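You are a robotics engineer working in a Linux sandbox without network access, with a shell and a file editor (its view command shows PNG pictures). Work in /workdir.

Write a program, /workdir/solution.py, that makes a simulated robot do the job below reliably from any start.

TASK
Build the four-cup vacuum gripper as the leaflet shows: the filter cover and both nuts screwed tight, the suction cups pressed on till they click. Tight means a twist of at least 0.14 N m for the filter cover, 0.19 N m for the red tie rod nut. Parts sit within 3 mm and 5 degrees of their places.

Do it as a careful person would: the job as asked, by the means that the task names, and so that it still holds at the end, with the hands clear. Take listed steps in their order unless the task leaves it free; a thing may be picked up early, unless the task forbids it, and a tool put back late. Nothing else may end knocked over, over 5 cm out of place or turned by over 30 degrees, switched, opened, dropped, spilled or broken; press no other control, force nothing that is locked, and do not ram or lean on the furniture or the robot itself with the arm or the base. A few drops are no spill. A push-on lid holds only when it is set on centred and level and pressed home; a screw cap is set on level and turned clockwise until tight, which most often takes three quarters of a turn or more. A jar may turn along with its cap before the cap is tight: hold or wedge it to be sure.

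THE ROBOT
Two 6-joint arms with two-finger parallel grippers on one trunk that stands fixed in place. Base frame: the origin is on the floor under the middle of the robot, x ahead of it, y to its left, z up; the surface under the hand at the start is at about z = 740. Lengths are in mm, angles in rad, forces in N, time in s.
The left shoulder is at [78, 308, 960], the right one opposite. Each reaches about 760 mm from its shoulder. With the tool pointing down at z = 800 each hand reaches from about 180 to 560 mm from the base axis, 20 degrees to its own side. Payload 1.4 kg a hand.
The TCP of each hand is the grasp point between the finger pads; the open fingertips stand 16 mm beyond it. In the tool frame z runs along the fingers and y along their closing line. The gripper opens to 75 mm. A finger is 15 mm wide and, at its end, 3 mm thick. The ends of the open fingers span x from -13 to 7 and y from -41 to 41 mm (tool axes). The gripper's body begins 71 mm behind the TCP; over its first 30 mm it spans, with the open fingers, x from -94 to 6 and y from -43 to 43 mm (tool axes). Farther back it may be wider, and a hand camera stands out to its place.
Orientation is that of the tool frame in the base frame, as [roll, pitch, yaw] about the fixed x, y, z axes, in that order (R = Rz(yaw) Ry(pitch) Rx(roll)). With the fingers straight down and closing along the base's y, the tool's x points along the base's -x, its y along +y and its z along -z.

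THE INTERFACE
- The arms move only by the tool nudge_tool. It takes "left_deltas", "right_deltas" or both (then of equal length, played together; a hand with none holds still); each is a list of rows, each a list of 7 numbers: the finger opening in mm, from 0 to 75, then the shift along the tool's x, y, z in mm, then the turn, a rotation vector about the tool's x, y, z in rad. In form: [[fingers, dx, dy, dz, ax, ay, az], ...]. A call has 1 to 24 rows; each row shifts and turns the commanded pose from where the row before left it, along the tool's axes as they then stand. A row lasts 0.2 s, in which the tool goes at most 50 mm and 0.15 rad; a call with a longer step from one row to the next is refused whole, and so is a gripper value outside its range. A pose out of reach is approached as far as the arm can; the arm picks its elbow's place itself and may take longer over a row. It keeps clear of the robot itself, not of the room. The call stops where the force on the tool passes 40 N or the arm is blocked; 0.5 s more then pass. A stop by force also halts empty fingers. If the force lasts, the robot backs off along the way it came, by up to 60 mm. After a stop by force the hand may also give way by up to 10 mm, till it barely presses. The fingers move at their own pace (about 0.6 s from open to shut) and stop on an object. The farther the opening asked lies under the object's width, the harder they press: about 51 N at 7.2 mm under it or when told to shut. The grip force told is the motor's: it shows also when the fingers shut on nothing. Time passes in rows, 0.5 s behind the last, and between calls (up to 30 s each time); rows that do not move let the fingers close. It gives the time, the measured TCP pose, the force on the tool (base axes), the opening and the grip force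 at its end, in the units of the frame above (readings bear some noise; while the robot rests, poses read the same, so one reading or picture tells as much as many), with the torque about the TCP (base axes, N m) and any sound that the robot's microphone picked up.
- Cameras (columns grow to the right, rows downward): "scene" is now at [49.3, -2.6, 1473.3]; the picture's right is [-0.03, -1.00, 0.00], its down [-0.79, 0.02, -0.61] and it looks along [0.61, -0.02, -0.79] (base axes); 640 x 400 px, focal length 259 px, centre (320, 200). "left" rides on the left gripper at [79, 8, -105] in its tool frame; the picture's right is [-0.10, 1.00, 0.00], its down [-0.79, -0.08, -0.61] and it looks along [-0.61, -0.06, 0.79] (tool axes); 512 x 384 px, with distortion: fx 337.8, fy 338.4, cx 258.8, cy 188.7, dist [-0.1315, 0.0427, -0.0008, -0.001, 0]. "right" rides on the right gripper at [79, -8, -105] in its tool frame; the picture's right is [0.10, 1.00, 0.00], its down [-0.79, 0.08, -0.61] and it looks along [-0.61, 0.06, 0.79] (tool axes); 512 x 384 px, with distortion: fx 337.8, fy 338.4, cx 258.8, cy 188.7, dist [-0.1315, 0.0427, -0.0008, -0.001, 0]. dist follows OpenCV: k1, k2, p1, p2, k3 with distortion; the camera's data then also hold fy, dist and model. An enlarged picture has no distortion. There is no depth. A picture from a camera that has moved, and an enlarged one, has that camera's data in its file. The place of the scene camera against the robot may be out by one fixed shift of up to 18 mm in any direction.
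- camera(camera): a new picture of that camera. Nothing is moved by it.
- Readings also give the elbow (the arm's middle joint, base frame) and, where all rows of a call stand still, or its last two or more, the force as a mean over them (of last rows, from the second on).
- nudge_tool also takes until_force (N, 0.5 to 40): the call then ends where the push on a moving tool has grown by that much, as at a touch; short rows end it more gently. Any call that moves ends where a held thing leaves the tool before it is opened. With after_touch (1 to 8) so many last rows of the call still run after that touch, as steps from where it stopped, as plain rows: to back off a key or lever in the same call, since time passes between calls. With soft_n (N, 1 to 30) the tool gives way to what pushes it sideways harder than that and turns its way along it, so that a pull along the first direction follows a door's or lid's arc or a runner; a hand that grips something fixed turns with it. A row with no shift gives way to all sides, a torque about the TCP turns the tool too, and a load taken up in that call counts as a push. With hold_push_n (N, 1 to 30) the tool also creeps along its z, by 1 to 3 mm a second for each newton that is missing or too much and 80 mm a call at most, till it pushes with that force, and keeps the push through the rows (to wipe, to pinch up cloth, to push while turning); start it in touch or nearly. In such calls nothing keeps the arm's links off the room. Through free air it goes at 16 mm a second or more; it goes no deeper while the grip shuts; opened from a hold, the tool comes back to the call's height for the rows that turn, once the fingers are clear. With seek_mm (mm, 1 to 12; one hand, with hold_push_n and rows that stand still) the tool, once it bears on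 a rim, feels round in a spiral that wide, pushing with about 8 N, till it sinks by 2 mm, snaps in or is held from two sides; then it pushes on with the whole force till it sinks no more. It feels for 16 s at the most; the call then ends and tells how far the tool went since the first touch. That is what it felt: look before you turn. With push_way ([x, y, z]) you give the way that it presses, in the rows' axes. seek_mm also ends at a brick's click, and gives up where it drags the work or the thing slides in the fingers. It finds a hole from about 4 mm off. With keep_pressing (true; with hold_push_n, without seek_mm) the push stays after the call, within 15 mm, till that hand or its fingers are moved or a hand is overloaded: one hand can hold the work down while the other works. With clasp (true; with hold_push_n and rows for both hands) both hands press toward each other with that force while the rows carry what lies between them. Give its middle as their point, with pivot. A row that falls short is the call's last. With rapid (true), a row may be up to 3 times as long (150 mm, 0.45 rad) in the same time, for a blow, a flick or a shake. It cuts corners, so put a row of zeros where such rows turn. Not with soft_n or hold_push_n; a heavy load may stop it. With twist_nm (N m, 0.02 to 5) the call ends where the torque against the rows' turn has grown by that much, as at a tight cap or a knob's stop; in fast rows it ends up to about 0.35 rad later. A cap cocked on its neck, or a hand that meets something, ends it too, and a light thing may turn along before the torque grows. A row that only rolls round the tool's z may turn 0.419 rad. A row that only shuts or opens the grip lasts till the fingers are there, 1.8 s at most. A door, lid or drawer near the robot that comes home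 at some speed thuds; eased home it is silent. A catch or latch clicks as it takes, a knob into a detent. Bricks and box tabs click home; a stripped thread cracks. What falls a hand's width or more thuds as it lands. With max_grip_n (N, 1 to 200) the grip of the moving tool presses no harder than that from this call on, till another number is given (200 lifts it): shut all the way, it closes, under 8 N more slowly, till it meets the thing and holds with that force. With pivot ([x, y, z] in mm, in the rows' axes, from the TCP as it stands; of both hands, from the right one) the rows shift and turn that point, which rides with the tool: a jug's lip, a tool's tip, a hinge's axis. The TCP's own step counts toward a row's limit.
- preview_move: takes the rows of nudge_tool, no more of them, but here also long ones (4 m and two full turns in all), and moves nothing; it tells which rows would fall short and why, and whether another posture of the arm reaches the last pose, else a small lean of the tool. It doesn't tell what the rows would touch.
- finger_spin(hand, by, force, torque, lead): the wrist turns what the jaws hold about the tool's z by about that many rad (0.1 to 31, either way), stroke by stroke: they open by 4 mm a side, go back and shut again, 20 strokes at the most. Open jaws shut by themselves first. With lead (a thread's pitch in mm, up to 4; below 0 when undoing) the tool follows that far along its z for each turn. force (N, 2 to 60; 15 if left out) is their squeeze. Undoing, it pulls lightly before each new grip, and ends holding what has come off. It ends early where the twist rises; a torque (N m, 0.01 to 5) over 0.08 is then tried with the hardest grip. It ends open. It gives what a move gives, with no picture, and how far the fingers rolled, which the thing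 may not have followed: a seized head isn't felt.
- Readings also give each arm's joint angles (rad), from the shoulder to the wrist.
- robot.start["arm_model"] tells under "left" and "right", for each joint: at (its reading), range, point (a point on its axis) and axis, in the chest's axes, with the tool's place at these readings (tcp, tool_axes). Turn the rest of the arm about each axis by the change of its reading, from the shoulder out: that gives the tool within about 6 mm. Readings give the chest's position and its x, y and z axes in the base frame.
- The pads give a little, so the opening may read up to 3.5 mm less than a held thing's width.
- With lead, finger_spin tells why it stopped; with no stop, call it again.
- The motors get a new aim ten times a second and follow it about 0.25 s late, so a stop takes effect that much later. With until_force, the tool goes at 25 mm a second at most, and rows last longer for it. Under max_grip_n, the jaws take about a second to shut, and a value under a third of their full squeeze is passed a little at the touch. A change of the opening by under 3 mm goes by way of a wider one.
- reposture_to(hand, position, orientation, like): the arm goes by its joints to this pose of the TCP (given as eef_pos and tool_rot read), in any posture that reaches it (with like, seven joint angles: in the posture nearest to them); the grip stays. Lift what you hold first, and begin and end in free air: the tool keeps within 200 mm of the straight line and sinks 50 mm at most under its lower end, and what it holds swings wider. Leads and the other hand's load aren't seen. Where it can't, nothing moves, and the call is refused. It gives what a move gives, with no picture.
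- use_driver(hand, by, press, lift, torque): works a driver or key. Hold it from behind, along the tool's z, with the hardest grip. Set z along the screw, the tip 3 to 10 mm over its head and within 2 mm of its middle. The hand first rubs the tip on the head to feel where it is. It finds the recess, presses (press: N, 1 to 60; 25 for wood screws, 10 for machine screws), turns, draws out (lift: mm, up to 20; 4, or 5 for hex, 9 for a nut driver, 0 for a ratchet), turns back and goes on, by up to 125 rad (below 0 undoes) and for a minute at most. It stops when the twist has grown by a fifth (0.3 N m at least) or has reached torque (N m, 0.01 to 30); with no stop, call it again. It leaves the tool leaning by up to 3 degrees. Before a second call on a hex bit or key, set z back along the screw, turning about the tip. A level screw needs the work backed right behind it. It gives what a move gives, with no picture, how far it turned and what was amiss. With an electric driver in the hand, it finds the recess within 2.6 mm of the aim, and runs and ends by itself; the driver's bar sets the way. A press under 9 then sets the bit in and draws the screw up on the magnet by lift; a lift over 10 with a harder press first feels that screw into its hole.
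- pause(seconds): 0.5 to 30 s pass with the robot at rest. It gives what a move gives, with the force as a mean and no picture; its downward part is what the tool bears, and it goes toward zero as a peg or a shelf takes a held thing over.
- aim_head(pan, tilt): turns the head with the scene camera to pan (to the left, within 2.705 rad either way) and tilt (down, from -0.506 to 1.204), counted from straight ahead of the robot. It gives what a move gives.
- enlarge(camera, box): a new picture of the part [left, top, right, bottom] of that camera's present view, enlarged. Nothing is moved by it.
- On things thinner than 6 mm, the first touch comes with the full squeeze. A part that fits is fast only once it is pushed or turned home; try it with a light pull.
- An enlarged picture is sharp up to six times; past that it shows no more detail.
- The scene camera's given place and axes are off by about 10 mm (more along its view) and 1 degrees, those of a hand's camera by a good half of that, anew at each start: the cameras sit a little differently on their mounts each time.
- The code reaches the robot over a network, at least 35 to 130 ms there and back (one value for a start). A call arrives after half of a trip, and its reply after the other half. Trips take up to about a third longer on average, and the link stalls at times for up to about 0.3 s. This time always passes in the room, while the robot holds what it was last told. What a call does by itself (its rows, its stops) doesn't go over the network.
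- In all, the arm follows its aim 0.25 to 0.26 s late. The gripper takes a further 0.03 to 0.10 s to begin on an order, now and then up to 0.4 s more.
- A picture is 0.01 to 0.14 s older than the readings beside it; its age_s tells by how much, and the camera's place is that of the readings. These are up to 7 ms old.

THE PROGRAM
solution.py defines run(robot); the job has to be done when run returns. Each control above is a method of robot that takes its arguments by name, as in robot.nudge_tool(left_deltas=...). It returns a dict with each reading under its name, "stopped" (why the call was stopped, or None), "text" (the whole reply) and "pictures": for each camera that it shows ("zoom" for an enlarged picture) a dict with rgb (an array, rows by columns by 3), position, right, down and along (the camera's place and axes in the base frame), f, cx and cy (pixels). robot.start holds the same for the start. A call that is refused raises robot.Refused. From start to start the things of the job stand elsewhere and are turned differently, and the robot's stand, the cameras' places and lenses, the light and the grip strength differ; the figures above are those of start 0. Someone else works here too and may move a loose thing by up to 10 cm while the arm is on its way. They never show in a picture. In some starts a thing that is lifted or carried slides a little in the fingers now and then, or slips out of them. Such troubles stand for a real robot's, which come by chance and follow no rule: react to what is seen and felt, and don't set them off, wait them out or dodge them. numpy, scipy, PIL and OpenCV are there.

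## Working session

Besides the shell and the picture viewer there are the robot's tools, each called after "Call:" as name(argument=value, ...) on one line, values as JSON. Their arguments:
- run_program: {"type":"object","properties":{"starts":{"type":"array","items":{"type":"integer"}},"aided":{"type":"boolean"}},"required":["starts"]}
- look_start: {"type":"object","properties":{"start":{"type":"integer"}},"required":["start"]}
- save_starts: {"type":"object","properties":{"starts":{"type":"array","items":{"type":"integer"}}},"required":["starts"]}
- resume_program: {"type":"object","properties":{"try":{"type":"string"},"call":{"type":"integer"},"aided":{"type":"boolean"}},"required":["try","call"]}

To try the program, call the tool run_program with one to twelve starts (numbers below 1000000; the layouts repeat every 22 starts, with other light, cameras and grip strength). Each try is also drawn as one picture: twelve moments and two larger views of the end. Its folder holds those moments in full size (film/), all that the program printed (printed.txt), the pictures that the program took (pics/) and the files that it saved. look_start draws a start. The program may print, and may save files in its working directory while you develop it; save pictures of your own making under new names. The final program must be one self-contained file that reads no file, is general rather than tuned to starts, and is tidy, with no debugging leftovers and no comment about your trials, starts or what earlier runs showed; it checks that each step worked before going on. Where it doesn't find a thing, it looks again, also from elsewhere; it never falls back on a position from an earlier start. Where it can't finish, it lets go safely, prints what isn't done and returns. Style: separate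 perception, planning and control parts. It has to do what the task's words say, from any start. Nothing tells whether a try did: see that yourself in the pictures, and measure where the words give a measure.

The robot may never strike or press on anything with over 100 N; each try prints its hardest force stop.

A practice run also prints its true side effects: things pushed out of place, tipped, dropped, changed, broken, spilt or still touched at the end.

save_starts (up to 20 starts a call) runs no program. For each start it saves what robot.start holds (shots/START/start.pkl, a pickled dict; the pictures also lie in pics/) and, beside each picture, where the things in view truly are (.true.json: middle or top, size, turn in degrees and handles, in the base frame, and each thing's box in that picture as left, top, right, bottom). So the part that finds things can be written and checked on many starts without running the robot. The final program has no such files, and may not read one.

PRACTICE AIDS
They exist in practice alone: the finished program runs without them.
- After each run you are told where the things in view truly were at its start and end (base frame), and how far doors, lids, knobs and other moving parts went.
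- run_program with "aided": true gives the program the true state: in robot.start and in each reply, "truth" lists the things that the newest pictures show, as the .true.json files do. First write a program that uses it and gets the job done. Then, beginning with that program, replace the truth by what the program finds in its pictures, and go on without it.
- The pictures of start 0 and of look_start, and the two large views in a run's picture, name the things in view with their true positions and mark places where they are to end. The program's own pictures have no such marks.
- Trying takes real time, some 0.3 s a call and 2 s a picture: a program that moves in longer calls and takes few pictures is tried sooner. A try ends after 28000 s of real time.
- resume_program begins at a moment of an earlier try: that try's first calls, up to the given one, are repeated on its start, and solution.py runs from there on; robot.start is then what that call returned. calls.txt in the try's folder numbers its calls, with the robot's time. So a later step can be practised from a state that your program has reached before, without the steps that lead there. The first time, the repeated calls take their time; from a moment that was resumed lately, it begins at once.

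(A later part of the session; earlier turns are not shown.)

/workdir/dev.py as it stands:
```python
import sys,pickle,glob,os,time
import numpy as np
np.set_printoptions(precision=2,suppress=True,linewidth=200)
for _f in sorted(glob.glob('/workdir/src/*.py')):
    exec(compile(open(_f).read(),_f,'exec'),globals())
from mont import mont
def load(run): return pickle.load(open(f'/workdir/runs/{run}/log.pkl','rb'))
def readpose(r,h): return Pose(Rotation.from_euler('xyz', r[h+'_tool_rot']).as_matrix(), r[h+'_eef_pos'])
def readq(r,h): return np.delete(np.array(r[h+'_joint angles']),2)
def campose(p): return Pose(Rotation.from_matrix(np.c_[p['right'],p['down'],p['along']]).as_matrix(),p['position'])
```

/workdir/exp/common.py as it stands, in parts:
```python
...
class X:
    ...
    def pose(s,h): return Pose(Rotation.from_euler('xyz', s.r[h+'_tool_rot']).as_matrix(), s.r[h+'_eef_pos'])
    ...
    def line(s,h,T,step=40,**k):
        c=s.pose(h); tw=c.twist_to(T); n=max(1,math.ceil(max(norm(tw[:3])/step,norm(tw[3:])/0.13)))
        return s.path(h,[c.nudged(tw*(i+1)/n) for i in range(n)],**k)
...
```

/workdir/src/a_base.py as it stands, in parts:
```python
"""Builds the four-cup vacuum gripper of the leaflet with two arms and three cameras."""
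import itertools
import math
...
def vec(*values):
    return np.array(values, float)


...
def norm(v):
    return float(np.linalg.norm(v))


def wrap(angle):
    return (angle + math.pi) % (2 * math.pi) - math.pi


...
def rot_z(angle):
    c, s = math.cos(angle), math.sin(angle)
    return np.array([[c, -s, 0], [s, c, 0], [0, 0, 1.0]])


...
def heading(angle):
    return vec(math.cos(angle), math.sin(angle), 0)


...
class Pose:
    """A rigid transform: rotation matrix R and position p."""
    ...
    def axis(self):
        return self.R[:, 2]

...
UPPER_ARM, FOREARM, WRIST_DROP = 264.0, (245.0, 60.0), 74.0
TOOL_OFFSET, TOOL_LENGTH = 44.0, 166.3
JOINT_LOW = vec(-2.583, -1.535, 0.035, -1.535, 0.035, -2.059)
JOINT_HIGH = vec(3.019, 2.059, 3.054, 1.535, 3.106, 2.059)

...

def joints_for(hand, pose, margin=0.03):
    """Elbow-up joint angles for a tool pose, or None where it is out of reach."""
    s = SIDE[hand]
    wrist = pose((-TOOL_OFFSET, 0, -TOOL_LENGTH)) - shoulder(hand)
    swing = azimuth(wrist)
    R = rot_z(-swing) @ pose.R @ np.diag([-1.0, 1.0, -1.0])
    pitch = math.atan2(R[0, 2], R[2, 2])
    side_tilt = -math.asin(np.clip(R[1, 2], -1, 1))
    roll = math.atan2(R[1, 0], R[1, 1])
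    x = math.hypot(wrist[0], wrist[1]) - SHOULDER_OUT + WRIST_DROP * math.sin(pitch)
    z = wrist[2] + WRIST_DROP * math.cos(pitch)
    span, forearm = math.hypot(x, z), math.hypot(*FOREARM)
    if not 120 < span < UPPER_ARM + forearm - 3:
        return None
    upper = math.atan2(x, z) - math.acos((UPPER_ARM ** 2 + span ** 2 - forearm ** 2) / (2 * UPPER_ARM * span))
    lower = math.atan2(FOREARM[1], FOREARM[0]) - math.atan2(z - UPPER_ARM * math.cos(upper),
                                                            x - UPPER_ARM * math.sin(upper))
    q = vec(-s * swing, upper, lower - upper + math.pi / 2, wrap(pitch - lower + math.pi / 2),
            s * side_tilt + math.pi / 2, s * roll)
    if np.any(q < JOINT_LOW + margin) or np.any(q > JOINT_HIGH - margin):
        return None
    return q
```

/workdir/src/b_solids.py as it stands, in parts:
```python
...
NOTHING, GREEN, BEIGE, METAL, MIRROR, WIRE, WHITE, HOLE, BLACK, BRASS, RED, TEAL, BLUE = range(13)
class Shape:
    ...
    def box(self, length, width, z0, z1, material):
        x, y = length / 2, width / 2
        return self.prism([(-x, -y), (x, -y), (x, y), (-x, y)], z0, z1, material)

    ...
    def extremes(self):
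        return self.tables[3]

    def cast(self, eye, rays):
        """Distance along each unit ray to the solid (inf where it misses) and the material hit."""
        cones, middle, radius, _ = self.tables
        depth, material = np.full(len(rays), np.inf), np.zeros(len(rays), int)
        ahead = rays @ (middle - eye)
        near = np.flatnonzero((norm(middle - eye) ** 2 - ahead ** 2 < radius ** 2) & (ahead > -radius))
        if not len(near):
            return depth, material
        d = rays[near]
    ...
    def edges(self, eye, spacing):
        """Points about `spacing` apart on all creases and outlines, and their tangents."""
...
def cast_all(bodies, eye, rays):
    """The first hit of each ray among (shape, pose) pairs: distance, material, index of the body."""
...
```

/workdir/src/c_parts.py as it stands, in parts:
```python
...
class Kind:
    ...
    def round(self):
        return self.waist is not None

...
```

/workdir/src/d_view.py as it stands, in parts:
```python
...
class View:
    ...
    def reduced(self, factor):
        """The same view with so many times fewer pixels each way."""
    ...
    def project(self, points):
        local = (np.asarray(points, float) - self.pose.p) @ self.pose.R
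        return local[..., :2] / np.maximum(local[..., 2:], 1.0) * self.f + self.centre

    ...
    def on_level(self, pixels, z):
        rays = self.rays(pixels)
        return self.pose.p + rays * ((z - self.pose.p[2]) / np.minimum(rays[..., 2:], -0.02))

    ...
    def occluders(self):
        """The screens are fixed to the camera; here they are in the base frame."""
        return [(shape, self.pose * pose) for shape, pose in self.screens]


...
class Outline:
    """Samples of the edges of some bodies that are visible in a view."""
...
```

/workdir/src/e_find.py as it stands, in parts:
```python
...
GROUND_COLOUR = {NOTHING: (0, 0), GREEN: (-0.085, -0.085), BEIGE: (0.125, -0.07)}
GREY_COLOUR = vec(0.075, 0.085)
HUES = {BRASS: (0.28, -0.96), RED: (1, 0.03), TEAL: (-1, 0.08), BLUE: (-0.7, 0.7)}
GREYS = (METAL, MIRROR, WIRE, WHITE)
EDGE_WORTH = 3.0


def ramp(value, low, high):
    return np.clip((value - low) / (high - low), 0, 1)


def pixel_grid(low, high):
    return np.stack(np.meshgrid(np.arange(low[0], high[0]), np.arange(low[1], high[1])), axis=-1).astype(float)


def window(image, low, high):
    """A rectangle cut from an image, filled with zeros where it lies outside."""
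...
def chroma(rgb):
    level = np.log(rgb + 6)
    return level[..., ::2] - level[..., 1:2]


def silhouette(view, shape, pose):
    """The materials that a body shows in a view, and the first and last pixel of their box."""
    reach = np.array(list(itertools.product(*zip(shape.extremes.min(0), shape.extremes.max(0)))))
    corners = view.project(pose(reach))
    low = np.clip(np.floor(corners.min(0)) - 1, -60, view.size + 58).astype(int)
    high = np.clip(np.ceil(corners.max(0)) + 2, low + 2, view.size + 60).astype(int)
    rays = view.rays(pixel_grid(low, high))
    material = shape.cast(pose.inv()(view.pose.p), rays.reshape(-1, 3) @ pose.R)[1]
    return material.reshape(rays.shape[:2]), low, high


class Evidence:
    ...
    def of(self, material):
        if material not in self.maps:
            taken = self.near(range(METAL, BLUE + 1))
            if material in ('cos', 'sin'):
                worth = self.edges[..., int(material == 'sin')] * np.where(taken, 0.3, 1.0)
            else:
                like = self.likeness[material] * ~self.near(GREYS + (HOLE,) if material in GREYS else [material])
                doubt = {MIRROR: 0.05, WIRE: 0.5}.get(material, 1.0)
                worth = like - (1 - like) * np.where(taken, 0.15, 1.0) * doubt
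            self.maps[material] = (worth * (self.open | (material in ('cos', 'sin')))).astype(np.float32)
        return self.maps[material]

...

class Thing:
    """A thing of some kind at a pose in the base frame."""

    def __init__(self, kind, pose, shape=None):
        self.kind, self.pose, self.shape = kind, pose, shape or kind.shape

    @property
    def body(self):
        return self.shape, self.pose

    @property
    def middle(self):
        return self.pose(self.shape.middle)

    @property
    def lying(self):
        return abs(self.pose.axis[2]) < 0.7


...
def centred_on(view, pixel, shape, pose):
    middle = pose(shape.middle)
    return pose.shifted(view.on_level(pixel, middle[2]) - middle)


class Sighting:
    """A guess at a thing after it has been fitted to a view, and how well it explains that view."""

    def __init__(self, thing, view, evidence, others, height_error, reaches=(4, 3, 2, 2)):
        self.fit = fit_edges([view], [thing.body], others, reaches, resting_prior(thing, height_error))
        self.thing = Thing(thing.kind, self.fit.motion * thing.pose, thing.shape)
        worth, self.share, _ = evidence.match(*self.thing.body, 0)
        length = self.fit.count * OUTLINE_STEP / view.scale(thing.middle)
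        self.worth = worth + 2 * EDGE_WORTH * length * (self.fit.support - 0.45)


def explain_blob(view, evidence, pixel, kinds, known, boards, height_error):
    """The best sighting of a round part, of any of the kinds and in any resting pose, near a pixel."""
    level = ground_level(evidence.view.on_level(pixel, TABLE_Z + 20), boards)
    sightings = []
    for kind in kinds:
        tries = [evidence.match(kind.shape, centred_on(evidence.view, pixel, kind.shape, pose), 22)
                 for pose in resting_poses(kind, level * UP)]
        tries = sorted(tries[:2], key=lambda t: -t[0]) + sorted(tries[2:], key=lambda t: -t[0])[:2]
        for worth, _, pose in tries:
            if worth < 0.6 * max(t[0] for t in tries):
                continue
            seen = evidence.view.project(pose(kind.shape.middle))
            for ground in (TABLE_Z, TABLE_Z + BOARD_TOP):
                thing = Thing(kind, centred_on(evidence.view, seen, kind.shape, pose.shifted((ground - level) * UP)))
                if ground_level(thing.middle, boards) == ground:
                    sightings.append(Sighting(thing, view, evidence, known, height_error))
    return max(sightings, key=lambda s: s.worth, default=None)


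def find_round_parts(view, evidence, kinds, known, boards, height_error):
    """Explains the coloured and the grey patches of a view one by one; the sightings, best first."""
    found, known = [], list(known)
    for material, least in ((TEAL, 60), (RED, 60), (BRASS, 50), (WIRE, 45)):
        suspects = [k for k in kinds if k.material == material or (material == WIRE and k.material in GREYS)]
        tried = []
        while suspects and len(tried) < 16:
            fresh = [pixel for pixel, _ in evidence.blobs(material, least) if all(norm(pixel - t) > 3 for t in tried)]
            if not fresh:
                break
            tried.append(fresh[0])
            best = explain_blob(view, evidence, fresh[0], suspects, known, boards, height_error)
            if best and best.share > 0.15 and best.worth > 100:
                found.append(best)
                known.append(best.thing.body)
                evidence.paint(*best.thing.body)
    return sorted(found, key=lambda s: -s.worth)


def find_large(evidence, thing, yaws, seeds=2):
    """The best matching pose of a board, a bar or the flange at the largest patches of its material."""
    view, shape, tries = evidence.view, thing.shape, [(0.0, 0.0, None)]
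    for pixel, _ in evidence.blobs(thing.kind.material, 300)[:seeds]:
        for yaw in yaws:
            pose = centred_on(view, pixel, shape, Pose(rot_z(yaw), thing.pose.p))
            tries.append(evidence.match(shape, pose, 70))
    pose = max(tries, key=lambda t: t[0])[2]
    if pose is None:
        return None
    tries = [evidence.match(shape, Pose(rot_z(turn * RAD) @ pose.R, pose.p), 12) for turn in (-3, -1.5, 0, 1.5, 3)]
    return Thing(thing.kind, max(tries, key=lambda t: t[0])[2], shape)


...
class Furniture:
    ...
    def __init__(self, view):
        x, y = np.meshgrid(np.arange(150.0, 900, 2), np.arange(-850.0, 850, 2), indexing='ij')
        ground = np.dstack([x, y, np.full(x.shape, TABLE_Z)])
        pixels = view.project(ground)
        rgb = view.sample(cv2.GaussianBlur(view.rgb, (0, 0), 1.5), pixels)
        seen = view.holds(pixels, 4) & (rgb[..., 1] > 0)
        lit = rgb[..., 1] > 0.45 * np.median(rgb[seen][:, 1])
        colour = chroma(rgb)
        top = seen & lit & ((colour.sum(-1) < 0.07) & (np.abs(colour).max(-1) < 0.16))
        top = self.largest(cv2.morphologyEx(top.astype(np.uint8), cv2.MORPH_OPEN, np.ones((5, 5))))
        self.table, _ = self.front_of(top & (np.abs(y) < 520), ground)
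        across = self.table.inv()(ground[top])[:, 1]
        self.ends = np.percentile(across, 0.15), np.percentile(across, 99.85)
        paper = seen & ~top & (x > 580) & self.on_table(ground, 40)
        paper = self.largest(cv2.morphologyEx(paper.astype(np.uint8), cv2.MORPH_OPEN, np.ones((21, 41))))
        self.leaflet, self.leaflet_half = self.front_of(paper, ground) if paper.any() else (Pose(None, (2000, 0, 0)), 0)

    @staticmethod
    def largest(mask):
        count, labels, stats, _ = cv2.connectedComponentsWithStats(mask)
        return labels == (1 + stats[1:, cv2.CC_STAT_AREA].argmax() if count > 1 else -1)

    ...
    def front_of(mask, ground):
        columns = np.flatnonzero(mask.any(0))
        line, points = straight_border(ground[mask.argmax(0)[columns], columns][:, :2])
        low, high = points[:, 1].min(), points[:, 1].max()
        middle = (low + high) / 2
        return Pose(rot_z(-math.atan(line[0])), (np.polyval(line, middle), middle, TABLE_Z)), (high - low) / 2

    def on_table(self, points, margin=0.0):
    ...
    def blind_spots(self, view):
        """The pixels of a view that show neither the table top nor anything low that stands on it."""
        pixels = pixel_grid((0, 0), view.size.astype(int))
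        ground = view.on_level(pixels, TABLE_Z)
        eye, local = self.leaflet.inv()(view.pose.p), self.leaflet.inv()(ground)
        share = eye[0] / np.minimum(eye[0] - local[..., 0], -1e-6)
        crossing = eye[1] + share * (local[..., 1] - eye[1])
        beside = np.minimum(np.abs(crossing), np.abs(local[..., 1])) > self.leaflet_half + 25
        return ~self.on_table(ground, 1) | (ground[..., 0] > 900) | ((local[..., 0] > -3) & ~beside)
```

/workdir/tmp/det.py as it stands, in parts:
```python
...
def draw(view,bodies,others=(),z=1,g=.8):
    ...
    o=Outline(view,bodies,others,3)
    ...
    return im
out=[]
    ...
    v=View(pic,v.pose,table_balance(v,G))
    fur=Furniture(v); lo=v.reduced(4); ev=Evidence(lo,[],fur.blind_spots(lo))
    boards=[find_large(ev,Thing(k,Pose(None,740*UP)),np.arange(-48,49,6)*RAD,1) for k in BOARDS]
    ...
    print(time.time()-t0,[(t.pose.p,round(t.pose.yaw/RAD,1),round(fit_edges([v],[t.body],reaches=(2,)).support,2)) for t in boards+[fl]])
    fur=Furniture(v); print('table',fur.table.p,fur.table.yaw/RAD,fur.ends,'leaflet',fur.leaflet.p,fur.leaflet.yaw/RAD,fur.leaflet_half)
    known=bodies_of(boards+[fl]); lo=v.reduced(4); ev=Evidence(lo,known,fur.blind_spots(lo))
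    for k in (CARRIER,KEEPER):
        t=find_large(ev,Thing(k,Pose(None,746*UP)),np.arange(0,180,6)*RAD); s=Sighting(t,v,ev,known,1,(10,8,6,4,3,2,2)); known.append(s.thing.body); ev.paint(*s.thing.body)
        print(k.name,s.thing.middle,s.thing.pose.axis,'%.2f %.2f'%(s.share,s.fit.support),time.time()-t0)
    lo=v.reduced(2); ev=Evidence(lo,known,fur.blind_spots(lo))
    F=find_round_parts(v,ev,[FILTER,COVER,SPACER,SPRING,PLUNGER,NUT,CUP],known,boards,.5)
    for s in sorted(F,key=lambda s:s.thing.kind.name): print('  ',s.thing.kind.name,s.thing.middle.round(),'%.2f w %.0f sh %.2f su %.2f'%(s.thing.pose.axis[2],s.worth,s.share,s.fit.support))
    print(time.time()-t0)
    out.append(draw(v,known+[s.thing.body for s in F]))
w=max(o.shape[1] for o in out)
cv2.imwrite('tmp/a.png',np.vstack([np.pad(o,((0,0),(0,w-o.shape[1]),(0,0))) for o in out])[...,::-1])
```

```bash
cd /workdir; python3 - <<'EOF'
s=open('src/e_find.py').read()
s=s.replace("GREYS + (HOLE,) if material in GREYS","GREYS + (HOLE, BLACK) if material in GREYS")
s=s.replace("""        self.leaflet, self.leaflet_half = self.front_of(paper, ground) if paper.any() else (Pose(None, (2000, 0, 0)), 0)
""","""        self.leaflet = self.front_of(paper, ground) if paper.any() else Pose(None, (2000, 0, 0))
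""").replace("self.table, _ = self.front_of","self.table = self.front_of")
s=s.replace("""        low, high = points[:, 1].min(), points[:, 1].max()
        middle = (low + high) / 2
        return Pose(rot_z(-math.atan(line[0])), (np.polyval(line, middle), middle, TABLE_Z)), (high - low) / 2
""","""        middle = (points[:, 1].min() + points[:, 1].max()) / 2
        return Pose(rot_z(-math.atan(line[0])), (np.polyval(line, middle), middle, TABLE_Z))
""").replace("self.leaflet_half + 25","LEAFLET_WIDTH / 2 + 12")
s=s.replace("""        paper = self.largest(cv2.morphologyEx(paper.astype(np.uint8), cv2.MORPH_OPEN, np.ones((21, 41))))
""","""        disc = cv2.getStructuringElement(cv2.MORPH_ELLIPSE, (21, 21))
        core = self.largest(cv2.morphologyEx(paper.astype(np.uint8), cv2.MORPH_OPEN, disc))
        paper &= cv2.dilate(core.astype(np.uint8), np.ones((1, 31))) > 0
""")
s=s.replace("EDGE_WORTH = 3.0","EDGE_WORTH = 3.0\nLEAFLET_WIDTH = 424.0")
open('src/e_find.py','w').write(s)
s=open('tmp/det.py').read()
s=s.replace(",fur.leaflet_half","").replace("for s in sorted(F,key=lambda s:s.thing.kind.name): print(","""crops=[]
    for s in F:
        if s.thing.kind.material in GREYS:
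            m,l,h=silhouette(v,*s.thing.body); m=cv2.erode((m>0).astype(np.uint8),np.ones((3,3)))>0; P=v.rgb[l[1]:h[1],l[0]:h[0]]; g=np.log(P[...,1]+6); bg=np.log(np.median(v.rgb[max(l[1]-20,0):h[1]+20,max(l[0]-20,0):h[0]+20,1])+6)
            tex=np.abs(g-cv2.GaussianBlur(g,(0,0),1.3))
            print('   >',s.thing.kind.name,s.thing.middle.round(),'bright',np.percentile(g[m]-bg,[25,50,75]),'tex',np.percentile(tex[m],[50,75])*10,'chroma',np.median(chroma(P)[m],0)*10,'w %.0f sh %.2f su %.2f'%(s.worth,s.share,s.fit.support))
            c=v.project(s.thing.middle).astype(int); crops.append(cv2.resize(np.dstack([window(v.rgb[...,i],c-35,c+35) for i in range(3)]),None,fx=3,fy=3,interpolation=cv2.INTER_CUBIC))
    out.append(np.clip(np.hstack(crops[:9])/np.percentile(v.rgb,99)*255,0,255).astype(np.uint8))
    if 0: print(""").replace("    out.append(draw(v,known+[s.thing.body for s in F]))\n","")
open('tmp/det.py','w').write(s)
EOF
./py tmp/det.py 007_start3 006_start16 007_start5 007_start7 006_start0 | grep -v '^\['
```

```text
007_start3 1.9252712726593018 [(array([468.17, 346.04, 740.  ]), -1.5), (array([ 473.82, -257.2 ,  740.  ]), 0.0), (array([525.13,  45.83, 740.  ]), 90.0)]
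2.539499282836914 [(array([476.87, 349.78, 740.  ]), -1.4, 0.75), (array([ 479.93, -261.18,  740.  ]), 0.0, 0.77), (array([529.84,  44.64, 740.  ]), 90.1, 0.72)]
table [279.28   1.   740.  ] 0.04773214319182987 (np.float64(-657.0285128207138), np.float64(742.560756320486)) leaflet [724.3  76.  740. ] -0.6212331455237039
carrier bar [479.35 432.06 769.04] [0.01 0.02 1.  ] 0.78 0.74 3.5724899768829346
keeper bar [387.19 262.12 750.65] [ 0.   -0.01  1.  ] 0.87 0.96 3.95176100730896
   > spacer [523. 557. 762.] bright [-0.34 -0.29 -0.27] tex [0.07 0.2 ] chroma [0.07 0.21] w 1483 sh 0.50 su 0.72
   > spacer [679.  57. 762.] bright [-0.34 -0.3  -0.27] tex [0.11 0.36] chroma [0.03 0.14] w 1098 sh 0.39 su 0.77
   > spring [ 347. -332.  758.] bright [-1.13 -0.75 -0.42] tex [2.72 5.15] chroma [0.81 0.18] w 933 sh 0.66 su 0.74
   > spring [439. -94. 750.] bright [-1.17 -0.7  -0.41] tex [2.84 5.37] chroma [0.42 0.28] w 925 sh 0.62 su 0.75
   > spring [ 415. -185.  758.] bright [-1.09 -0.73 -0.43] tex [2.5  4.59] chroma [1.02 0.1 ] w 914 sh 0.62 su 0.74
   > spring [432. 549. 750.] bright [-0.37 -0.24  0.27] tex [0.69 1.62] chroma [ 0.75 -0.07] w 745 sh 0.58 su 0.57
   > spring [281. -98. 750.] bright [-1.34 -0.73 -0.05] tex [4.74 8.31] chroma [0.67 0.59] w 713 sh 0.60 su 0.67
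   > spacer [519. 731. 751.] bright [-0.72 -0.31 -0.14] tex [0.24 0.61] chroma [0.56 0.07] w 329 sh 0.20 su 0.42
7.799049139022827
006_start16 2.706463575363159 [(array([467.09, 389.53, 740.  ]), -13.5), (array([ 424.27, -253.04,  740.  ]), 0.0), (array([404.8 ,  80.63, 740.  ]), 88.5)]
3.366696357727051 [(array([461.46, 385.15, 740.  ]), -12.1, 0.65), (array([ 423.73, -251.34,  740.  ]), -0.6, 0.76), (array([400.04,  80.12, 740.  ]), 89.8, 0.65)]
table [225.73 -25.   740.  ] -0.7991870153659857 (np.float64(-617.1333257899448), np.float64(782.264941356203)) leaflet [684.08  54.   740.  ] -9.429964148058188
carrier bar [512.37 522.67 763.77] [0.01 0.05 1.  ] 0.83 0.67 4.47023606300354
keeper bar [465.71 389.41 751.97] [-0.01 -0.01  1.  ] 0.76 0.89 4.9526612758636475
   > spacer [610.  34. 762.] bright [-0.31 -0.29 -0.16] tex [0.11 0.32] chroma [0.02 0.26] w 1462 sh 0.53 su 0.78
   > spacer [320. 206. 762.] bright [-0.4  -0.33  0.17] tex [0.11 0.37] chroma [0.07 0.29] w 1074 sh 0.52 su 0.69
   > filter element [547. 258. 761.] bright [-0.27 -0.13  0.25] tex [0.48 1.04] chroma [ 0.64 -0.07] w 954 sh 0.74 su 0.80
   > spring [ 508. -314.  758.] bright [-0.79 -0.55 -0.36] tex [1.55 2.59] chroma [ 1.01 -0.02] w 804 sh 0.49 su 0.79
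   > spring [357. -51. 750.] bright [-0.81 -0.51 -0.22] tex [1.6  2.98] chroma [0.37 0.58] w 741 sh 0.54 su 0.77
   > spring [ 488. -423.  750.] bright [-0.72 -0.49 -0.26] tex [1.33 2.43] chroma [0.36 0.35] w 731 sh 0.55 su 0.65
   > spring [ 460. -111.  749.] bright [-0.89 -0.62 -0.37] tex [1.6  2.52] chroma [0.21 0.23] w 476 sh 0.42 su 0.59
9.411938905715942
007_start5 2.0532374382019043 [(array([407.32, 300.7 , 740.  ]), -18.0), (array([ 410.26, -340.02,  740.  ]), 0.0), (array([443.1 ,  -6.84, 740.  ]), 91.5)]
2.6559784412384033 [(array([411.67, 303.22, 740.  ]), -17.0, 0.7), (array([ 414.95, -343.92,  740.  ]), 0.5, 0.77), (array([447.11,  -7.24, 740.  ]), 90.9, 0.67)]
table [211.59   0.   740.  ] 0.4064907782703892 (np.float64(-738.2122492340421), np.float64(661.4690638025432)) leaflet [664.38 -28.   740.  ] 2.94862319476629
carrier bar [452.42 381.95 769.41] [0.01 0.02 1.  ] 0.79 0.73 3.7374680042266846
keeper bar [363.39 274.88 752.25] [-0.01 -0.01  1.  ] 0.86 0.91 4.158559560775757
   > spacer [584.  79. 762.] bright [-0.32 -0.3  -0.07] tex [0.07 0.32] chroma [0.01 0.06] w 1239 sh 0.47 su 0.75
   > spacer [281. -23. 762.] bright [-0.46 -0.36  0.41] tex [0.14 0.79] chroma [0.45 0.15] w 1002 sh 0.43 su 0.73
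   > spring [ 549. -399.  758.] bright [-0.68 -0.48 -0.29] tex [1.73 2.96] chroma [0.79 0.09] w 977 sh 0.59 su 0.78
   > spring [ 241. -418.  750.] bright [-0.88 -0.54 -0.27] tex [1.71 3.12] chroma [0.59 0.29] w 863 sh 0.62 su 0.74
   > filter element [307.  52. 753.] bright [-0.72 -0.5   0.32] tex [0.63 1.81] chroma [ 0.74 -0.2 ] w 724 sh 0.48 su 0.89
   > spring [ 675. -349.  750.] bright [-0.7 -0.5 -0.3] tex [1.67 2.77] chroma [0.38 0.26] w 711 sh 0.51 su 0.75
   > spring [ 519. -546.  750.] bright [-0.68 -0.45 -0.26] tex [2.11 3.39] chroma [0.38 0.15] w 652 sh 0.36 su 0.69
   > spacer [ 616. -749.  751.] bright [-0.15 -0.07 -0.01] tex [0.06 0.14] chroma [0.67 0.92] w 444 sh 0.17 su 0.54
8.263039827346802
007_start7 2.19140887260437 [(array([476.38, 372.41, 740.  ]), 1.5), (array([ 498.38, -257.62,  740.  ]), 0.0), (array([444.34, 104.44, 740.  ]), 13.5)]
2.8163866996765137 [(array([463.38, 363.48, 740.  ]), 0.7, 0.71), (array([ 478.77, -246.4 ,  740.  ]), 0.0, 0.74), (array([427.29, 100.5 , 740.  ]), 13.3, 0.61)]
table [277.41  41.   740.  ] 0.17879141674463253 (np.float64(-682.6178650479794), np.float64(716.7105066136553)) leaflet [732.86  73.   740.  ] -5.490538414153825
carrier bar [525.37 414.63 767.58] [0.01 0.03 1.  ] 0.78 0.73 3.5626862049102783
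keeper bar [466.55 368.74 751.68] [-0. -0.  1.] 0.78 0.86 3.941943883895874
   > spacer [580. 276. 770.] bright [-0.28 -0.25 -0.11] tex [0.14 0.34] chroma [-0.25 -0.24] w 1195 sh 0.53 su 0.61
   > spacer [412. 496. 762.] bright [-0.4  -0.35 -0.1 ] tex [0.13 0.3 ] chroma [-0.09  0.04] w 1071 sh 0.42 su 0.68
   > spring [ 347. -298.  758.] bright [-0.91 -0.5  -0.24] tex [2.9  5.04] chroma [0.74 0.29] w 849 sh 0.66 su 0.73
   > filter element [578. 325. 761.] bright [-0.4  -0.26  0.03] tex [0.6  1.55] chroma [ 0.53 -0.33] w 809 sh 0.47 su 0.85
   > spring [321. -88. 750.] bright [-1.01 -0.62 -0.22] tex [2.91 5.25] chroma [0.55 0.42] w 747 sh 0.62 su 0.73
   > spring [ 558. -411.  750.] bright [-0.85 -0.47 -0.27] tex [2.63 4.62] chroma [0.4  0.18] w 730 sh 0.47 su 0.69
   > spring [319. -49. 750.] bright [-0.95 -0.49 -0.21] tex [2.65 4.98] chroma [0.46 0.48] w 660 sh 0.52 su 0.72
7.3910863399505615
006_start0 1.7688515186309814 [(array([497.11, 299.21, 740.  ]), -9.0), (array([ 446.97, -368.2 ,  740.  ]), 0.0), (array([447.11, -33.47, 740.  ]), 15.0)]
2.374652147293091 [(array([493.42, 296.2 , 740.  ]), -9.3, 0.69), (array([ 435.91, -360.04,  740.  ]), -0.3, 0.76), (array([439.48, -33.53, 740.  ]), 14.3, 0.67)]
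table [236.64  35.   740.  ] -0.11588567167883072 (np.float64(-788.0546835821887), np.float64(610.0669389357598)) leaflet [673.51 -89.   740.  ] 5.208801152880724
carrier bar [516.6  469.54 762.48] [0.01 0.05 1.  ] 0.80 0.71 2.9699289798736572
keeper bar [467.94 329.57 750.66] [-0.01 -0.    1.  ] 0.80 0.90 3.3212790489196777
   > spacer [478. 119. 762.] bright [-0.34 -0.3   0.08] tex [0.15 0.44] chroma [0.17 0.17] w 1281 sh 0.50 su 0.69
   > spacer [562. 121. 762.] bright [-0.31 -0.28 -0.02] tex [0.15 0.4 ] chroma [0.16 0.16] w 1130 sh 0.46 su 0.68
   > spring [ 326. -444.  758.] bright [-0.83 -0.57 -0.3 ] tex [1.89 3.13] chroma [0.98 0.01] w 803 sh 0.52 su 0.71
   > spring [380.  78. 750.] bright [-0.75 -0.5  -0.26] tex [1.9  3.27] chroma [0.4  0.38] w 795 sh 0.57 su 0.69
   > spring [ 683. -363.  750.] bright [-0.7  -0.46 -0.22] tex [1.99 3.26] chroma [0.4  0.28] w 791 sh 0.51 su 0.79
   > spring [295. -68. 750.] bright [-0.69 -0.45 -0.01] tex [2.58 4.17] chroma [0.48 0.52] w 696 sh 0.66 su 0.59
   > filter element [614.  53. 753.] bright [-0.34 -0.22  0.17] tex [0.7  1.45] chroma [ 0.61 -0.07] w 643 sh 0.35 su 0.84
7.540283441543579
```

View /workdir/tmp/a.png

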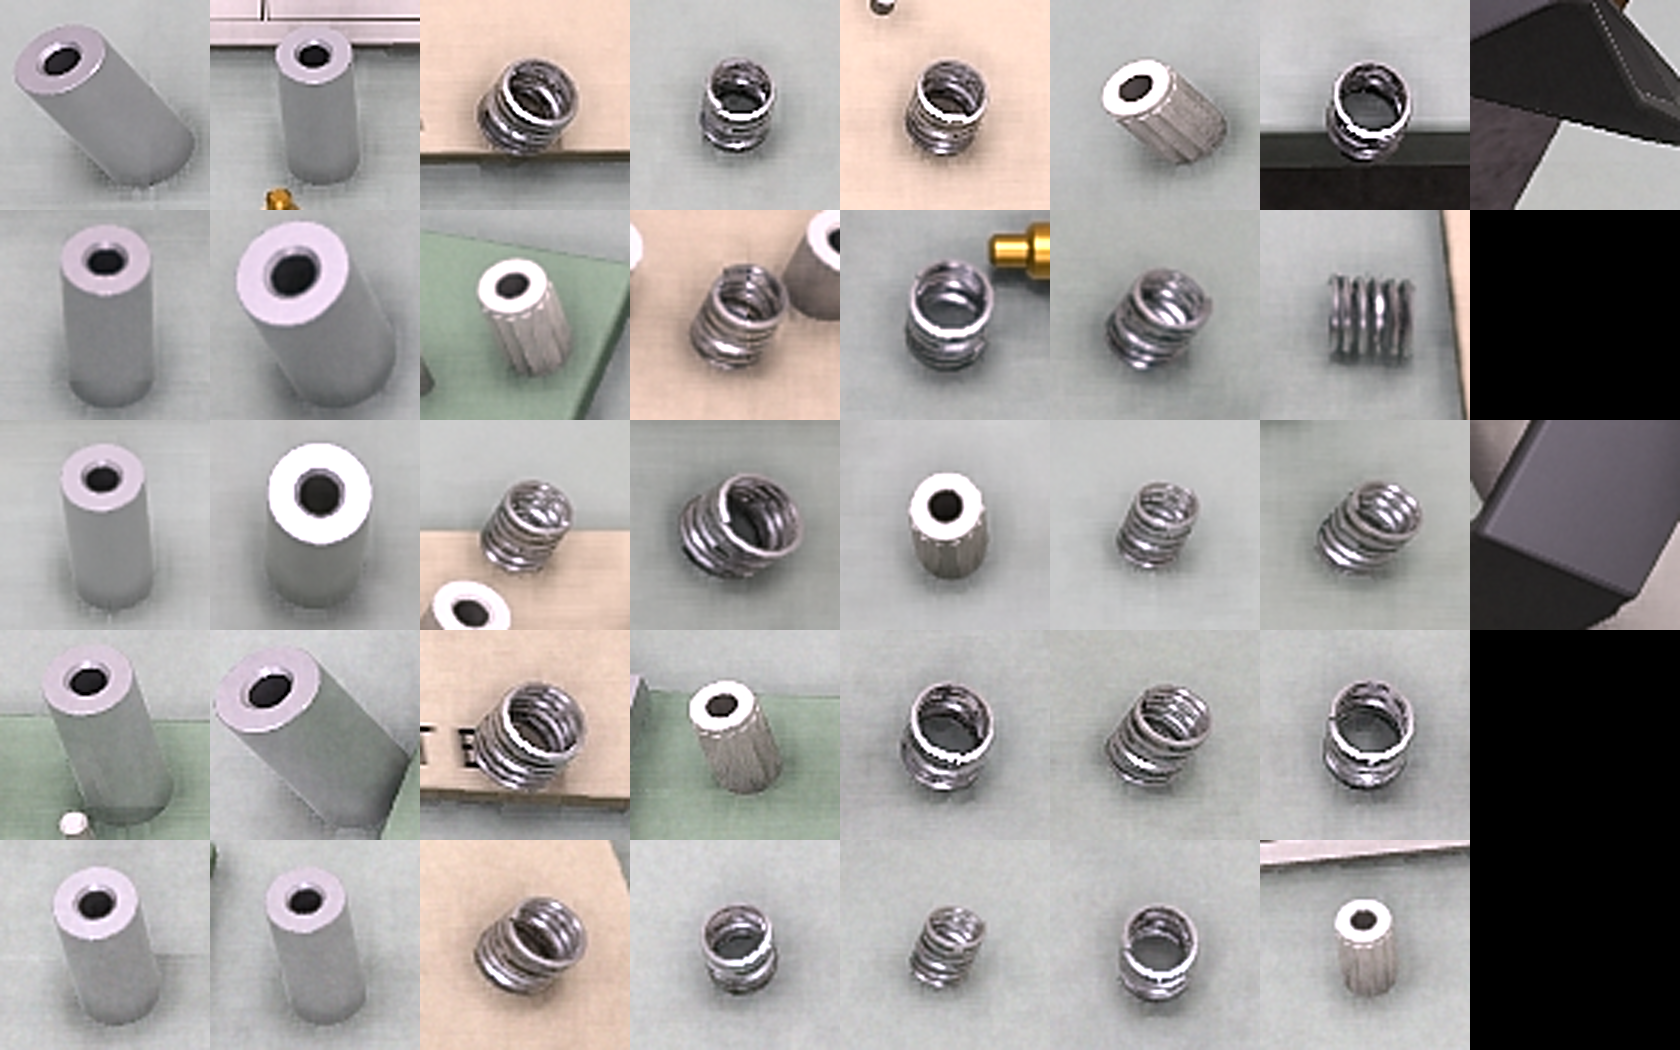

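```bash
cd /workdir; python3 - <<'EOF'
s=open('src/e_find.py').read()
i=s.index("def silhouette("); j=s.index("class Thing:")
s=s[:i]+'''def silhouette(view, bodies):
    """The materials that some bodies show in a view, and the first and last pixel of their box."""
    corners = view.project(np.concatenate([pose(shape.box_corners) for shape, pose in bodies]))
    low = np.clip(np.floor(corners.min(0)) - 1, -BORDER, view.size + BORDER - 2).astype(int)
    high = np.clip(np.ceil(corners.max(0)) + 2, low + 2, view.size + BORDER).astype(int)
    rays = view.rays(pixel_grid(low, high))
    return cast_all(bodies, view.pose.p, rays.reshape(-1, 3))[1].reshape(rays.shape[:2]), low, high


class Evidence:
    """For each material, how much each pixel of a view speaks for a yet unknown thing made of it.
    It is reckoned on a picture with so many times fewer pixels each way as `factor` says."""

    def __init__(self, view, factor, known=(), furniture=None):
        self.fine, self.view, self.maps = view, view.reduced(factor), {}
        self.known = np.zeros(self.view.rgb.shape[:2], int)
        self.open = self.view.rgb.max(-1) > 0
        if furniture:
            self.open &= ~furniture.blind_spots(self.view)
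        for body in known:
            self.paint(body)
        self.hidden = np.zeros(self.open.shape, bool)
        for body in self.view.occluders():
            self.hidden |= self.shown(body) > 0
        self.open &= ~self.hidden
        ground = np.zeros(self.known.shape + (2,), np.float32)
        for material, colour in GROUND_COLOUR.items():
            ground[self.known == material] = colour
        colour, bright = chroma(self.view.rgb), np.log(self.view.rgb[..., 1] + 6)
        bare = self.open & ~self.view.glare & (self.known <= BEIGE) & (np.linalg.norm(colour - ground, axis=-1) < 0.05)
        if bare.sum() > 200:
            colour -= np.median((colour - ground)[bare], axis=0)
        self.bright = bright - (np.median(bright[bare]) if bare.sum() > 200 else np.percentile(bright, 75))
        self.likeness = self.likenesses(colour, ground, self.roughness(factor))
        self.edges = self.edge_field(colour) * ~self.hidden[..., None]

    def roughness(self, factor):
        """How much a surface is striped at the scale of a spring's coils."""
        grey = np.log(self.fine.reduced(max(1, factor // 2)).rgb[..., 1] + 6)
        ripple = np.clip(600 * np.abs(grey - cv2.GaussianBlur(grey, (0, 0), 1.3)), 0, 255).astype(np.uint8)
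        ripple = cv2.resize(cv2.medianBlur(ripple, 11), self.known.shape[::-1], interpolation=cv2.INTER_AREA)
        return ramp(ripple / 600, 0.04, 0.11)

    def likenesses(self, colour, ground, rough):
        strength = np.linalg.norm(colour, axis=-1) + 1e-6
        like = {m: ramp(strength, 0.2, 0.45) * ramp(colour @ hue / strength, 0.8, 0.92) for m, hue in HUES.items()}
        toward, pale = GREY_COLOUR - ground, strength < 0.25
        grey = ((colour - ground) * toward).sum(-1) / (toward ** 2).sum(-1) * pale * ramp(colour[..., 1], -0.07, -0.03)
        grey = np.where(self.view.glare, 0.4, grey)
        like[BLACK] = ramp(-self.bright, 0.7, 1.1) * (strength < 0.3)
        like[METAL] = like[WHITE] = ramp(grey, 0.15, 0.55) * (1 - like[BLACK]) * (1 - 0.6 * rough)
        like[MIRROR] = ramp(grey, 0.12, 0.45) * ~self.view.glare
        like[WIRE] = pale * np.maximum(rough, 0.25 * like[MIRROR])
        for material in (GREEN, BEIGE):
            like[material] = ramp(np.linalg.norm(colour - GROUND_COLOUR[material], axis=-1), 0.07, 0.04)
        like[BEIGE] = np.maximum(like[BEIGE], 0.5 * self.view.glare)
        return like

    def edge_field(self, colour):
        """Edge strength times the cosine and the sine of twice the direction across the edge."""
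        layers = np.dstack([self.bright, 1.5 * np.clip(colour, -0.3, 0.3)]).astype(np.float32)
        gx, gy = cv2.Sobel(layers, -1, 1, 0) / 4, cv2.Sobel(layers, -1, 0, 1) / 4
        field = np.dstack([(gx * gx - gy * gy).sum(-1), 2 * (gx * gy).sum(-1)])
        return field / (np.linalg.norm(field, axis=-1, keepdims=True) + 0.12 ** 2)

    def shown(self, body):
        material, low, _ = silhouette(self.view, [body])
        return window(material, -low, self.view.size.astype(int) - low).astype(int)

    def paint(self, body):
        """Enters a body as known."""
        material = self.shown(body)
        self.known = np.where((material > BEIGE) | (self.known == NOTHING), material, self.known)
        self.maps = {}

    def near(self, materials):
        return cv2.dilate(np.isin(self.known, materials).astype(np.uint8), np.ones((3, 3))) > 0

    def of(self, material):
        if material not in self.maps:
            taken = self.near(range(METAL, BLUE + 1))
            if material in ('cos', 'sin'):
                worth = self.edges[..., int(material == 'sin')] * np.where(taken, 0.3, 1.0)
            else:
                like = self.likeness[material] * ~self.near(GREYS + (HOLE, BLACK) if material in GREYS else [material])
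                doubt = {MIRROR: 0.05, WHITE: 0.6}.get(material, 1.0)
                worth = (like - (1 - like) * np.where(taken, 0.15, 1.0) * doubt) * self.open
            self.maps[material] = worth.astype(np.float32)
        return self.maps[material]

    def blobs(self, materials, least):
        """The middle pixels of the patches of `least` mm2 or more that nothing known explains, largest first."""
        mask = np.any([self.of(material) > 0.2 for material in materials], axis=0).astype(np.uint8)
        _, _, stats, middles = cv2.connectedComponentsWithStats(cv2.morphologyEx(mask, cv2.MORPH_CLOSE, np.ones((3, 3))))
        found = [(stat[cv2.CC_STAT_AREA] / self.view.scale(self.view.on_level(middle, TABLE_Z + 20)) ** 2, tuple(middle))
                 for stat, middle in zip(stats[1:], middles[1:]) if stat[cv2.CC_STAT_AREA] > 3]
        return [vec(*middle) for area, middle in sorted(found, reverse=True) if area > least]

    def slide(self, bodies, steps, scale, others=()):
        """Slides the image of some bodies by up to so many pixels: the best worth (mm2), its share of
        the greatest possible worth, and the shift that has it."""
        material, low, high = silhouette(self.view, bodies)
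        layers = {m: (material == m).astype(np.float32) for m in np.unique(material) if m not in (NOTHING, HOLE)}
        outline = Outline(self.view, bodies, others, 1.5, 2 - BORDER)
        if not layers or not len(outline):
            return 0.0, 0.0, np.zeros(2)
        shown = window(~self.hidden, low, high)
        greatest = sum((layer * shown).sum() for layer in layers.values()) + len(outline) * 1.5 * EDGE_WORTH * scale
        u, v = np.clip(np.round(outline.pixels).astype(int) - low, 0, high - low - 1).T
        nx, ny = outline.normals.T
        for name, value in (('cos', nx * nx - ny * ny), ('sin', 2 * nx * ny)):
            layers[name] = np.zeros(material.shape, np.float32)
            np.add.at(layers[name], (v, u), value * 1.5 * EDGE_WORTH * scale)
        worth = sum(cv2.matchTemplate(window(self.of(m), low - steps, high + steps), layer, cv2.TM_CCORR)
                    for m, layer in layers.items())
        _, best, _, where = cv2.minMaxLoc(worth)
        return best / scale ** 2, best / greatest, vec(*where) - steps

    def match(self, shape, pose, reach):
        """As slide, for one body that moves on its level by up to `reach` mm; gives its pose last."""
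        middle = pose(shape.middle)
        scale = self.view.scale(middle)
        worth, share, shift = self.slide([(shape, pose)], math.ceil(reach * scale), scale)
        return worth, share, centred_on(self.view, self.view.project(middle) + shift, shape, pose)


'''+s[j:]
s=s.replace("LEAFLET_WIDTH = 424.0","BORDER = 50\nLEAFLET_WIDTH = 424.0")
s=s.replace('''    def __init__(self, thing, view, evidence, others, height_error, reaches=(4, 3, 2, 2)):
''','''    def __init__(self, thing, evidence, others, height_error, reaches=(4, 3, 2, 2)):
        view = evidence.fine
''').replace("def explain_blob(view, evidence,","def explain_blob(evidence,").replace("Sighting(thing, view, evidence,","Sighting(thing, evidence,")
s=s.replace("def find_round_parts(view, evidence,","def find_round_parts(evidence,").replace("explain_blob(view, evidence, fresh","explain_blob(evidence, fresh")
s=s.replace('''    for material, least in ((TEAL, 60), (RED, 60), (BRASS, 50), (WIRE, 45)):
        suspects = [k for k in kinds if k.material == material or (material == WIRE and k.material in GREYS)]
''','''    for materials in ((TEAL,), (RED,), (BRASS,), GREYS):
        suspects = [kind for kind in kinds if kind.material in materials]
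''').replace("[pixel for pixel, _ in evidence.blobs(material, least) if","[pixel for pixel in evidence.blobs(materials, 50) if").replace("len(tried) < 16","len(tried) < 24")
s=s.replace("evidence.paint(*best.thing.body)","evidence.paint(best.thing.body)").replace("for pixel, _ in evidence.blobs(thing.kind.material, 300)","for pixel in evidence.blobs([thing.kind.material], 300)")
s=s.replace("best.share > 0.15 and best.worth > 100","best.share > 0.22 and best.worth > 300")
open('src/e_find.py','w').write(s)
s=open('src/b_solids.py').read()
s=s.replace('''    def cast(self, eye, rays):''','''    @functools.cached_property
    def box_corners(self):
        return np.array(list(itertools.product(*zip(self.extremes.min(0), self.extremes.max(0)))))

    @functools.cached_property
    def pieces(self):
        """The corners of convex pieces that together enclose the solid."""
        ring = np.array([heading(k * math.pi / 8) for k in range(16)])
        return [corners for _, _, corners in self.blocks] + [
            np.r_[r0 * ring + (x, y, z0), r1 * ring + (x, y, z1)] for x, y, r0, z0, r1, z1, _ in self.cones if z1 > z0]

    def cast(self, eye, rays):''')
open('src/b_solids.py','w').write(s)
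s=open('src/a_base.py').read()
s=s.replace("import itertools","import functools\nimport itertools")
s=s.replace('''def joints_for(hand, pose, margin=0.03):
    """Elbow-up joint angles for a tool pose, or None where it is out of reach."""''','''def joints_for(hand, pose):
    """Elbow-up joint angles for a tool pose, whatever their limits, or None where the arm is too short."""''')
s=s.replace("if not 120 < span < UPPER_ARM + forearm - 3:","if not 100 < span < UPPER_ARM + forearm:")
s=s.replace('''    q = vec(-s * swing, upper, lower - upper + math.pi / 2, wrap(pitch - lower + math.pi / 2),
            s * side_tilt + math.pi / 2, s * roll)
    if np.any(q < JOINT_LOW + margin) or np.any(q > JOINT_HIGH - margin):
        return None
    return q
''','''    return vec(-s * swing, upper, lower - upper + math.pi / 2, wrap(pitch - lower + math.pi / 2),
               s * side_tilt + math.pi / 2, s * roll)
''')
s=s.replace("JOINT_LOW = vec(-2.583, -1.535, 0.035, -1.535, 0.035, -2.059)\nJOINT_HIGH = vec(3.019, 2.059, 3.054, 1.535, 3.106, 2.059)","JOINT_LOW = vec(-1.3, -1.2, 0.45, -1.535, 0.2, -2.059)\nJOINT_HIGH = vec(1.7, 2.0, 2.9, 1.535, 2.94, 2.059)")
open('src/a_base.py','w').write(s)
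s=open('tmp/det.py').read()
s=s.replace("lo=v.reduced(4); ev=Evidence(lo,[],fur.blind_spots(lo))","ev=Evidence(v,4,[],fur)").replace("lo=v.reduced(4); ev=Evidence(lo,known,fur.blind_spots(lo))","ev=Evidence(v,4,known,fur)").replace("lo=v.reduced(2); ev=Evidence(lo,known,fur.blind_spots(lo))","ev=Evidence(v,2,known,fur)")
s=s.replace("Sighting(t,v,ev","Sighting(t,ev").replace("paint(*s","paint(s").replace("find_round_parts(v,ev","find_round_parts(ev").replace("silhouette(v,*s.thing.body)","silhouette(v,[s.thing.body])")
s=s.replace("'bright',np.percentile(g[m]-bg,[25,50,75]),'tex',np.percentile(tex[m],[50,75])*10,'chroma',np.median(chroma(P)[m],0)*10,","'%.1f'%s.thing.pose.axis[2],")
open('tmp/det.py','w').write(s)
EOF
./py tmp/det.py 007_start3 006_start16 007_start5 007_start7 006_start0 | grep '>' | cut -c5- | paste - - -
```

```text
 spacer [523. 557. 762.] 1.0 w 1433 sh 0.47 su 0.72	 spring [ 415. -185.  758.] 1.0 w 1045 sh 0.75 su 0.75	 spring [ 347. -332.  758.] 1.0 w 1034 sh 0.77 su 0.73
 spacer [679.  57. 762.] 1.0 w 1021 sh 0.35 su 0.77	 spring [439. -94. 750.] 1.0 w 1014 sh 0.73 su 0.73	 spring [280. -98. 750.] 1.0 w 801 sh 0.63 su 0.73
 filter element [429. 544. 753.] 1.0 w 749 sh 0.37 su 0.86	 spring [ 341. -222.  757.] 0.0 w 385 sh 0.30 su 0.55	 spring [ 341. -254.  757.] -0.0 w 354 sh 0.31 su 0.52
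 spacer [610.  34. 762.] 1.0 w 1434 sh 0.51 su 0.78	 spacer [320. 206. 762.] 1.0 w 1081 sh 0.52 su 0.70	 filter element [547. 258. 761.] 1.0 w 957 sh 0.74 su 0.80
 spring [ 508. -314.  758.] 1.0 w 848 sh 0.55 su 0.77	 spring [357. -51. 750.] 1.0 w 763 sh 0.58 su 0.76	 spring [ 488. -424.  750.] 1.0 w 691 sh 0.50 su 0.66
 spring [ 459. -113.  749.] 0.0 w 460 sh 0.39 su 0.61	 spacer [584.  79. 762.] 1.0 w 1198 sh 0.44 su 0.75	 spring [ 549. -399.  758.] 1.0 w 1033 sh 0.64 su 0.78
 spacer [281. -23. 762.] 1.0 w 1030 sh 0.46 su 0.73	 spring [ 241. -418.  750.] 1.0 w 888 sh 0.65 su 0.74	 spring [ 519. -546.  750.] 1.0 w 826 sh 0.54 su 0.67
 spring [ 675. -349.  750.] 1.0 w 752 sh 0.55 su 0.75	 filter element [307.  52. 753.] 1.0 w 685 sh 0.42 su 0.89	 spring [275. 310. 757.] -0.1 w 374 sh 0.29 su 0.62
 spring [ 279. -300.  757.] -0.0 w 308 sh 0.26 su 0.57	 spacer [580. 276. 770.] 1.0 w 1225 sh 0.54 su 0.61	 spacer [412. 496. 762.] 1.0 w 1049 sh 0.41 su 0.68
 spring [ 558. -412.  750.] 1.0 w 938 sh 0.68 su 0.69	 spring [ 347. -298.  758.] 1.0 w 896 sh 0.72 su 0.72	 filter element [578. 325. 761.] 1.0 w 887 sh 0.55 su 0.85
 spring [321. -88. 750.] 1.0 w 794 sh 0.68 su 0.73	 spring [319. -49. 750.] 1.0 w 757 sh 0.64 su 0.73	 spring [325. 296. 757.] -0.0 w 357 sh 0.26 su 0.65
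 spring [324. 327. 757.] 0.0 w 304 sh 0.30 su 0.53	 spacer [478. 119. 762.] 1.0 w 1235 sh 0.48 su 0.69	 spacer [562. 121. 762.] 1.0 w 1082 sh 0.43 su 0.68
 spring [ 326. -444.  758.] 1.0 w 926 sh 0.64 su 0.72	 spring [ 683. -363.  750.] 1.0 w 855 sh 0.58 su 0.79	 spring [380.  78. 750.] 1.0 w 834 sh 0.60 su 0.70
 spring [293. -68. 750.] 1.0 w 812 sh 0.62 su 0.73	 filter element [614.  53. 753.] 1.0 w 653 sh 0.36 su 0.84	 spring [ 298. -322.  757.] 0.0 w 455 sh 0.39 su 0.53
 spring [352. 284. 757.] -0.0 w 345 sh 0.38 su 0.46	 spring [347. 254. 757.] -0.0 w 345 sh 0.29 su 0.55	
```

```bash
cd /workdir; ls src; python3 - <<'EOF'
s=open('src/e_find.py').read()
s=s.replace("""        like[WIRE] = pale * np.maximum(rough, 0.25 * like[MIRROR])
""","""        like[WIRE] = pale * np.maximum(rough * ramp(cv2.blur(grey, (3, 3)), -0.05, 0.2), 0.25 * like[MIRROR])
""")
open('src/e_find.py','w').write(s)
EOF
./py tmp/det.py 007_start3 006_start16 007_start5 007_start7 006_start0 | grep '>' | cut -c5- | grep -v spacer | paste - - -
```

```text
a_base.py
b_solids.py
c_parts.py
d_view.py
e_find.py
 spring [ 415. -184.  758.] 1.0 w 1024 sh 0.73 su 0.75	 spring [ 347. -332.  758.] 1.0 w 1020 sh 0.76 su 0.73	 spring [439. -94. 750.] 1.0 w 976 sh 0.67 su 0.75
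 spring [280. -98. 750.] 1.0 w 796 sh 0.62 su 0.73	 filter element [429. 544. 753.] 1.0 w 749 sh 0.37 su 0.86	 filter element [547. 258. 761.] 1.0 w 957 sh 0.74 su 0.80
 spring [ 508. -314.  758.] 1.0 w 847 sh 0.53 su 0.80	 spring [357. -51. 750.] 1.0 w 713 sh 0.50 su 0.77	 spring [ 488. -424.  750.] 1.0 w 645 sh 0.45 su 0.66
 spring [ 460. -112.  749.] -0.0 w 483 sh 0.39 su 0.61	 spring [ 549. -399.  758.] 1.0 w 999 sh 0.61 su 0.78	 spring [ 241. -418.  750.] 1.0 w 858 sh 0.61 su 0.75
 spring [ 674. -349.  750.] 1.0 w 728 sh 0.53 su 0.74	 filter element [307.  52. 753.] 1.0 w 685 sh 0.42 su 0.89	 spring [ 520. -547.  749.] 0.0 w 679 sh 0.44 su 0.64
 spring [ 347. -298.  758.] 1.0 w 896 sh 0.71 su 0.73	 filter element [578. 325. 761.] 1.0 w 887 sh 0.55 su 0.85	 spring [ 558. -412.  750.] 1.0 w 840 sh 0.60 su 0.68
 spring [321. -88. 750.] 1.0 w 790 sh 0.68 su 0.73	 spring [319. -49. 750.] 1.0 w 718 sh 0.58 su 0.73	 spring [ 326. -444.  758.] 1.0 w 893 sh 0.61 su 0.71
 spring [ 683. -363.  750.] 1.0 w 823 sh 0.55 su 0.79	 spring [380.  78. 750.] 1.0 w 814 sh 0.59 su 0.69	 spring [293. -68. 750.] 1.0 w 812 sh 0.62 su 0.73
 filter element [614.  53. 753.] 1.0 w 653 sh 0.36 su 0.84		
```

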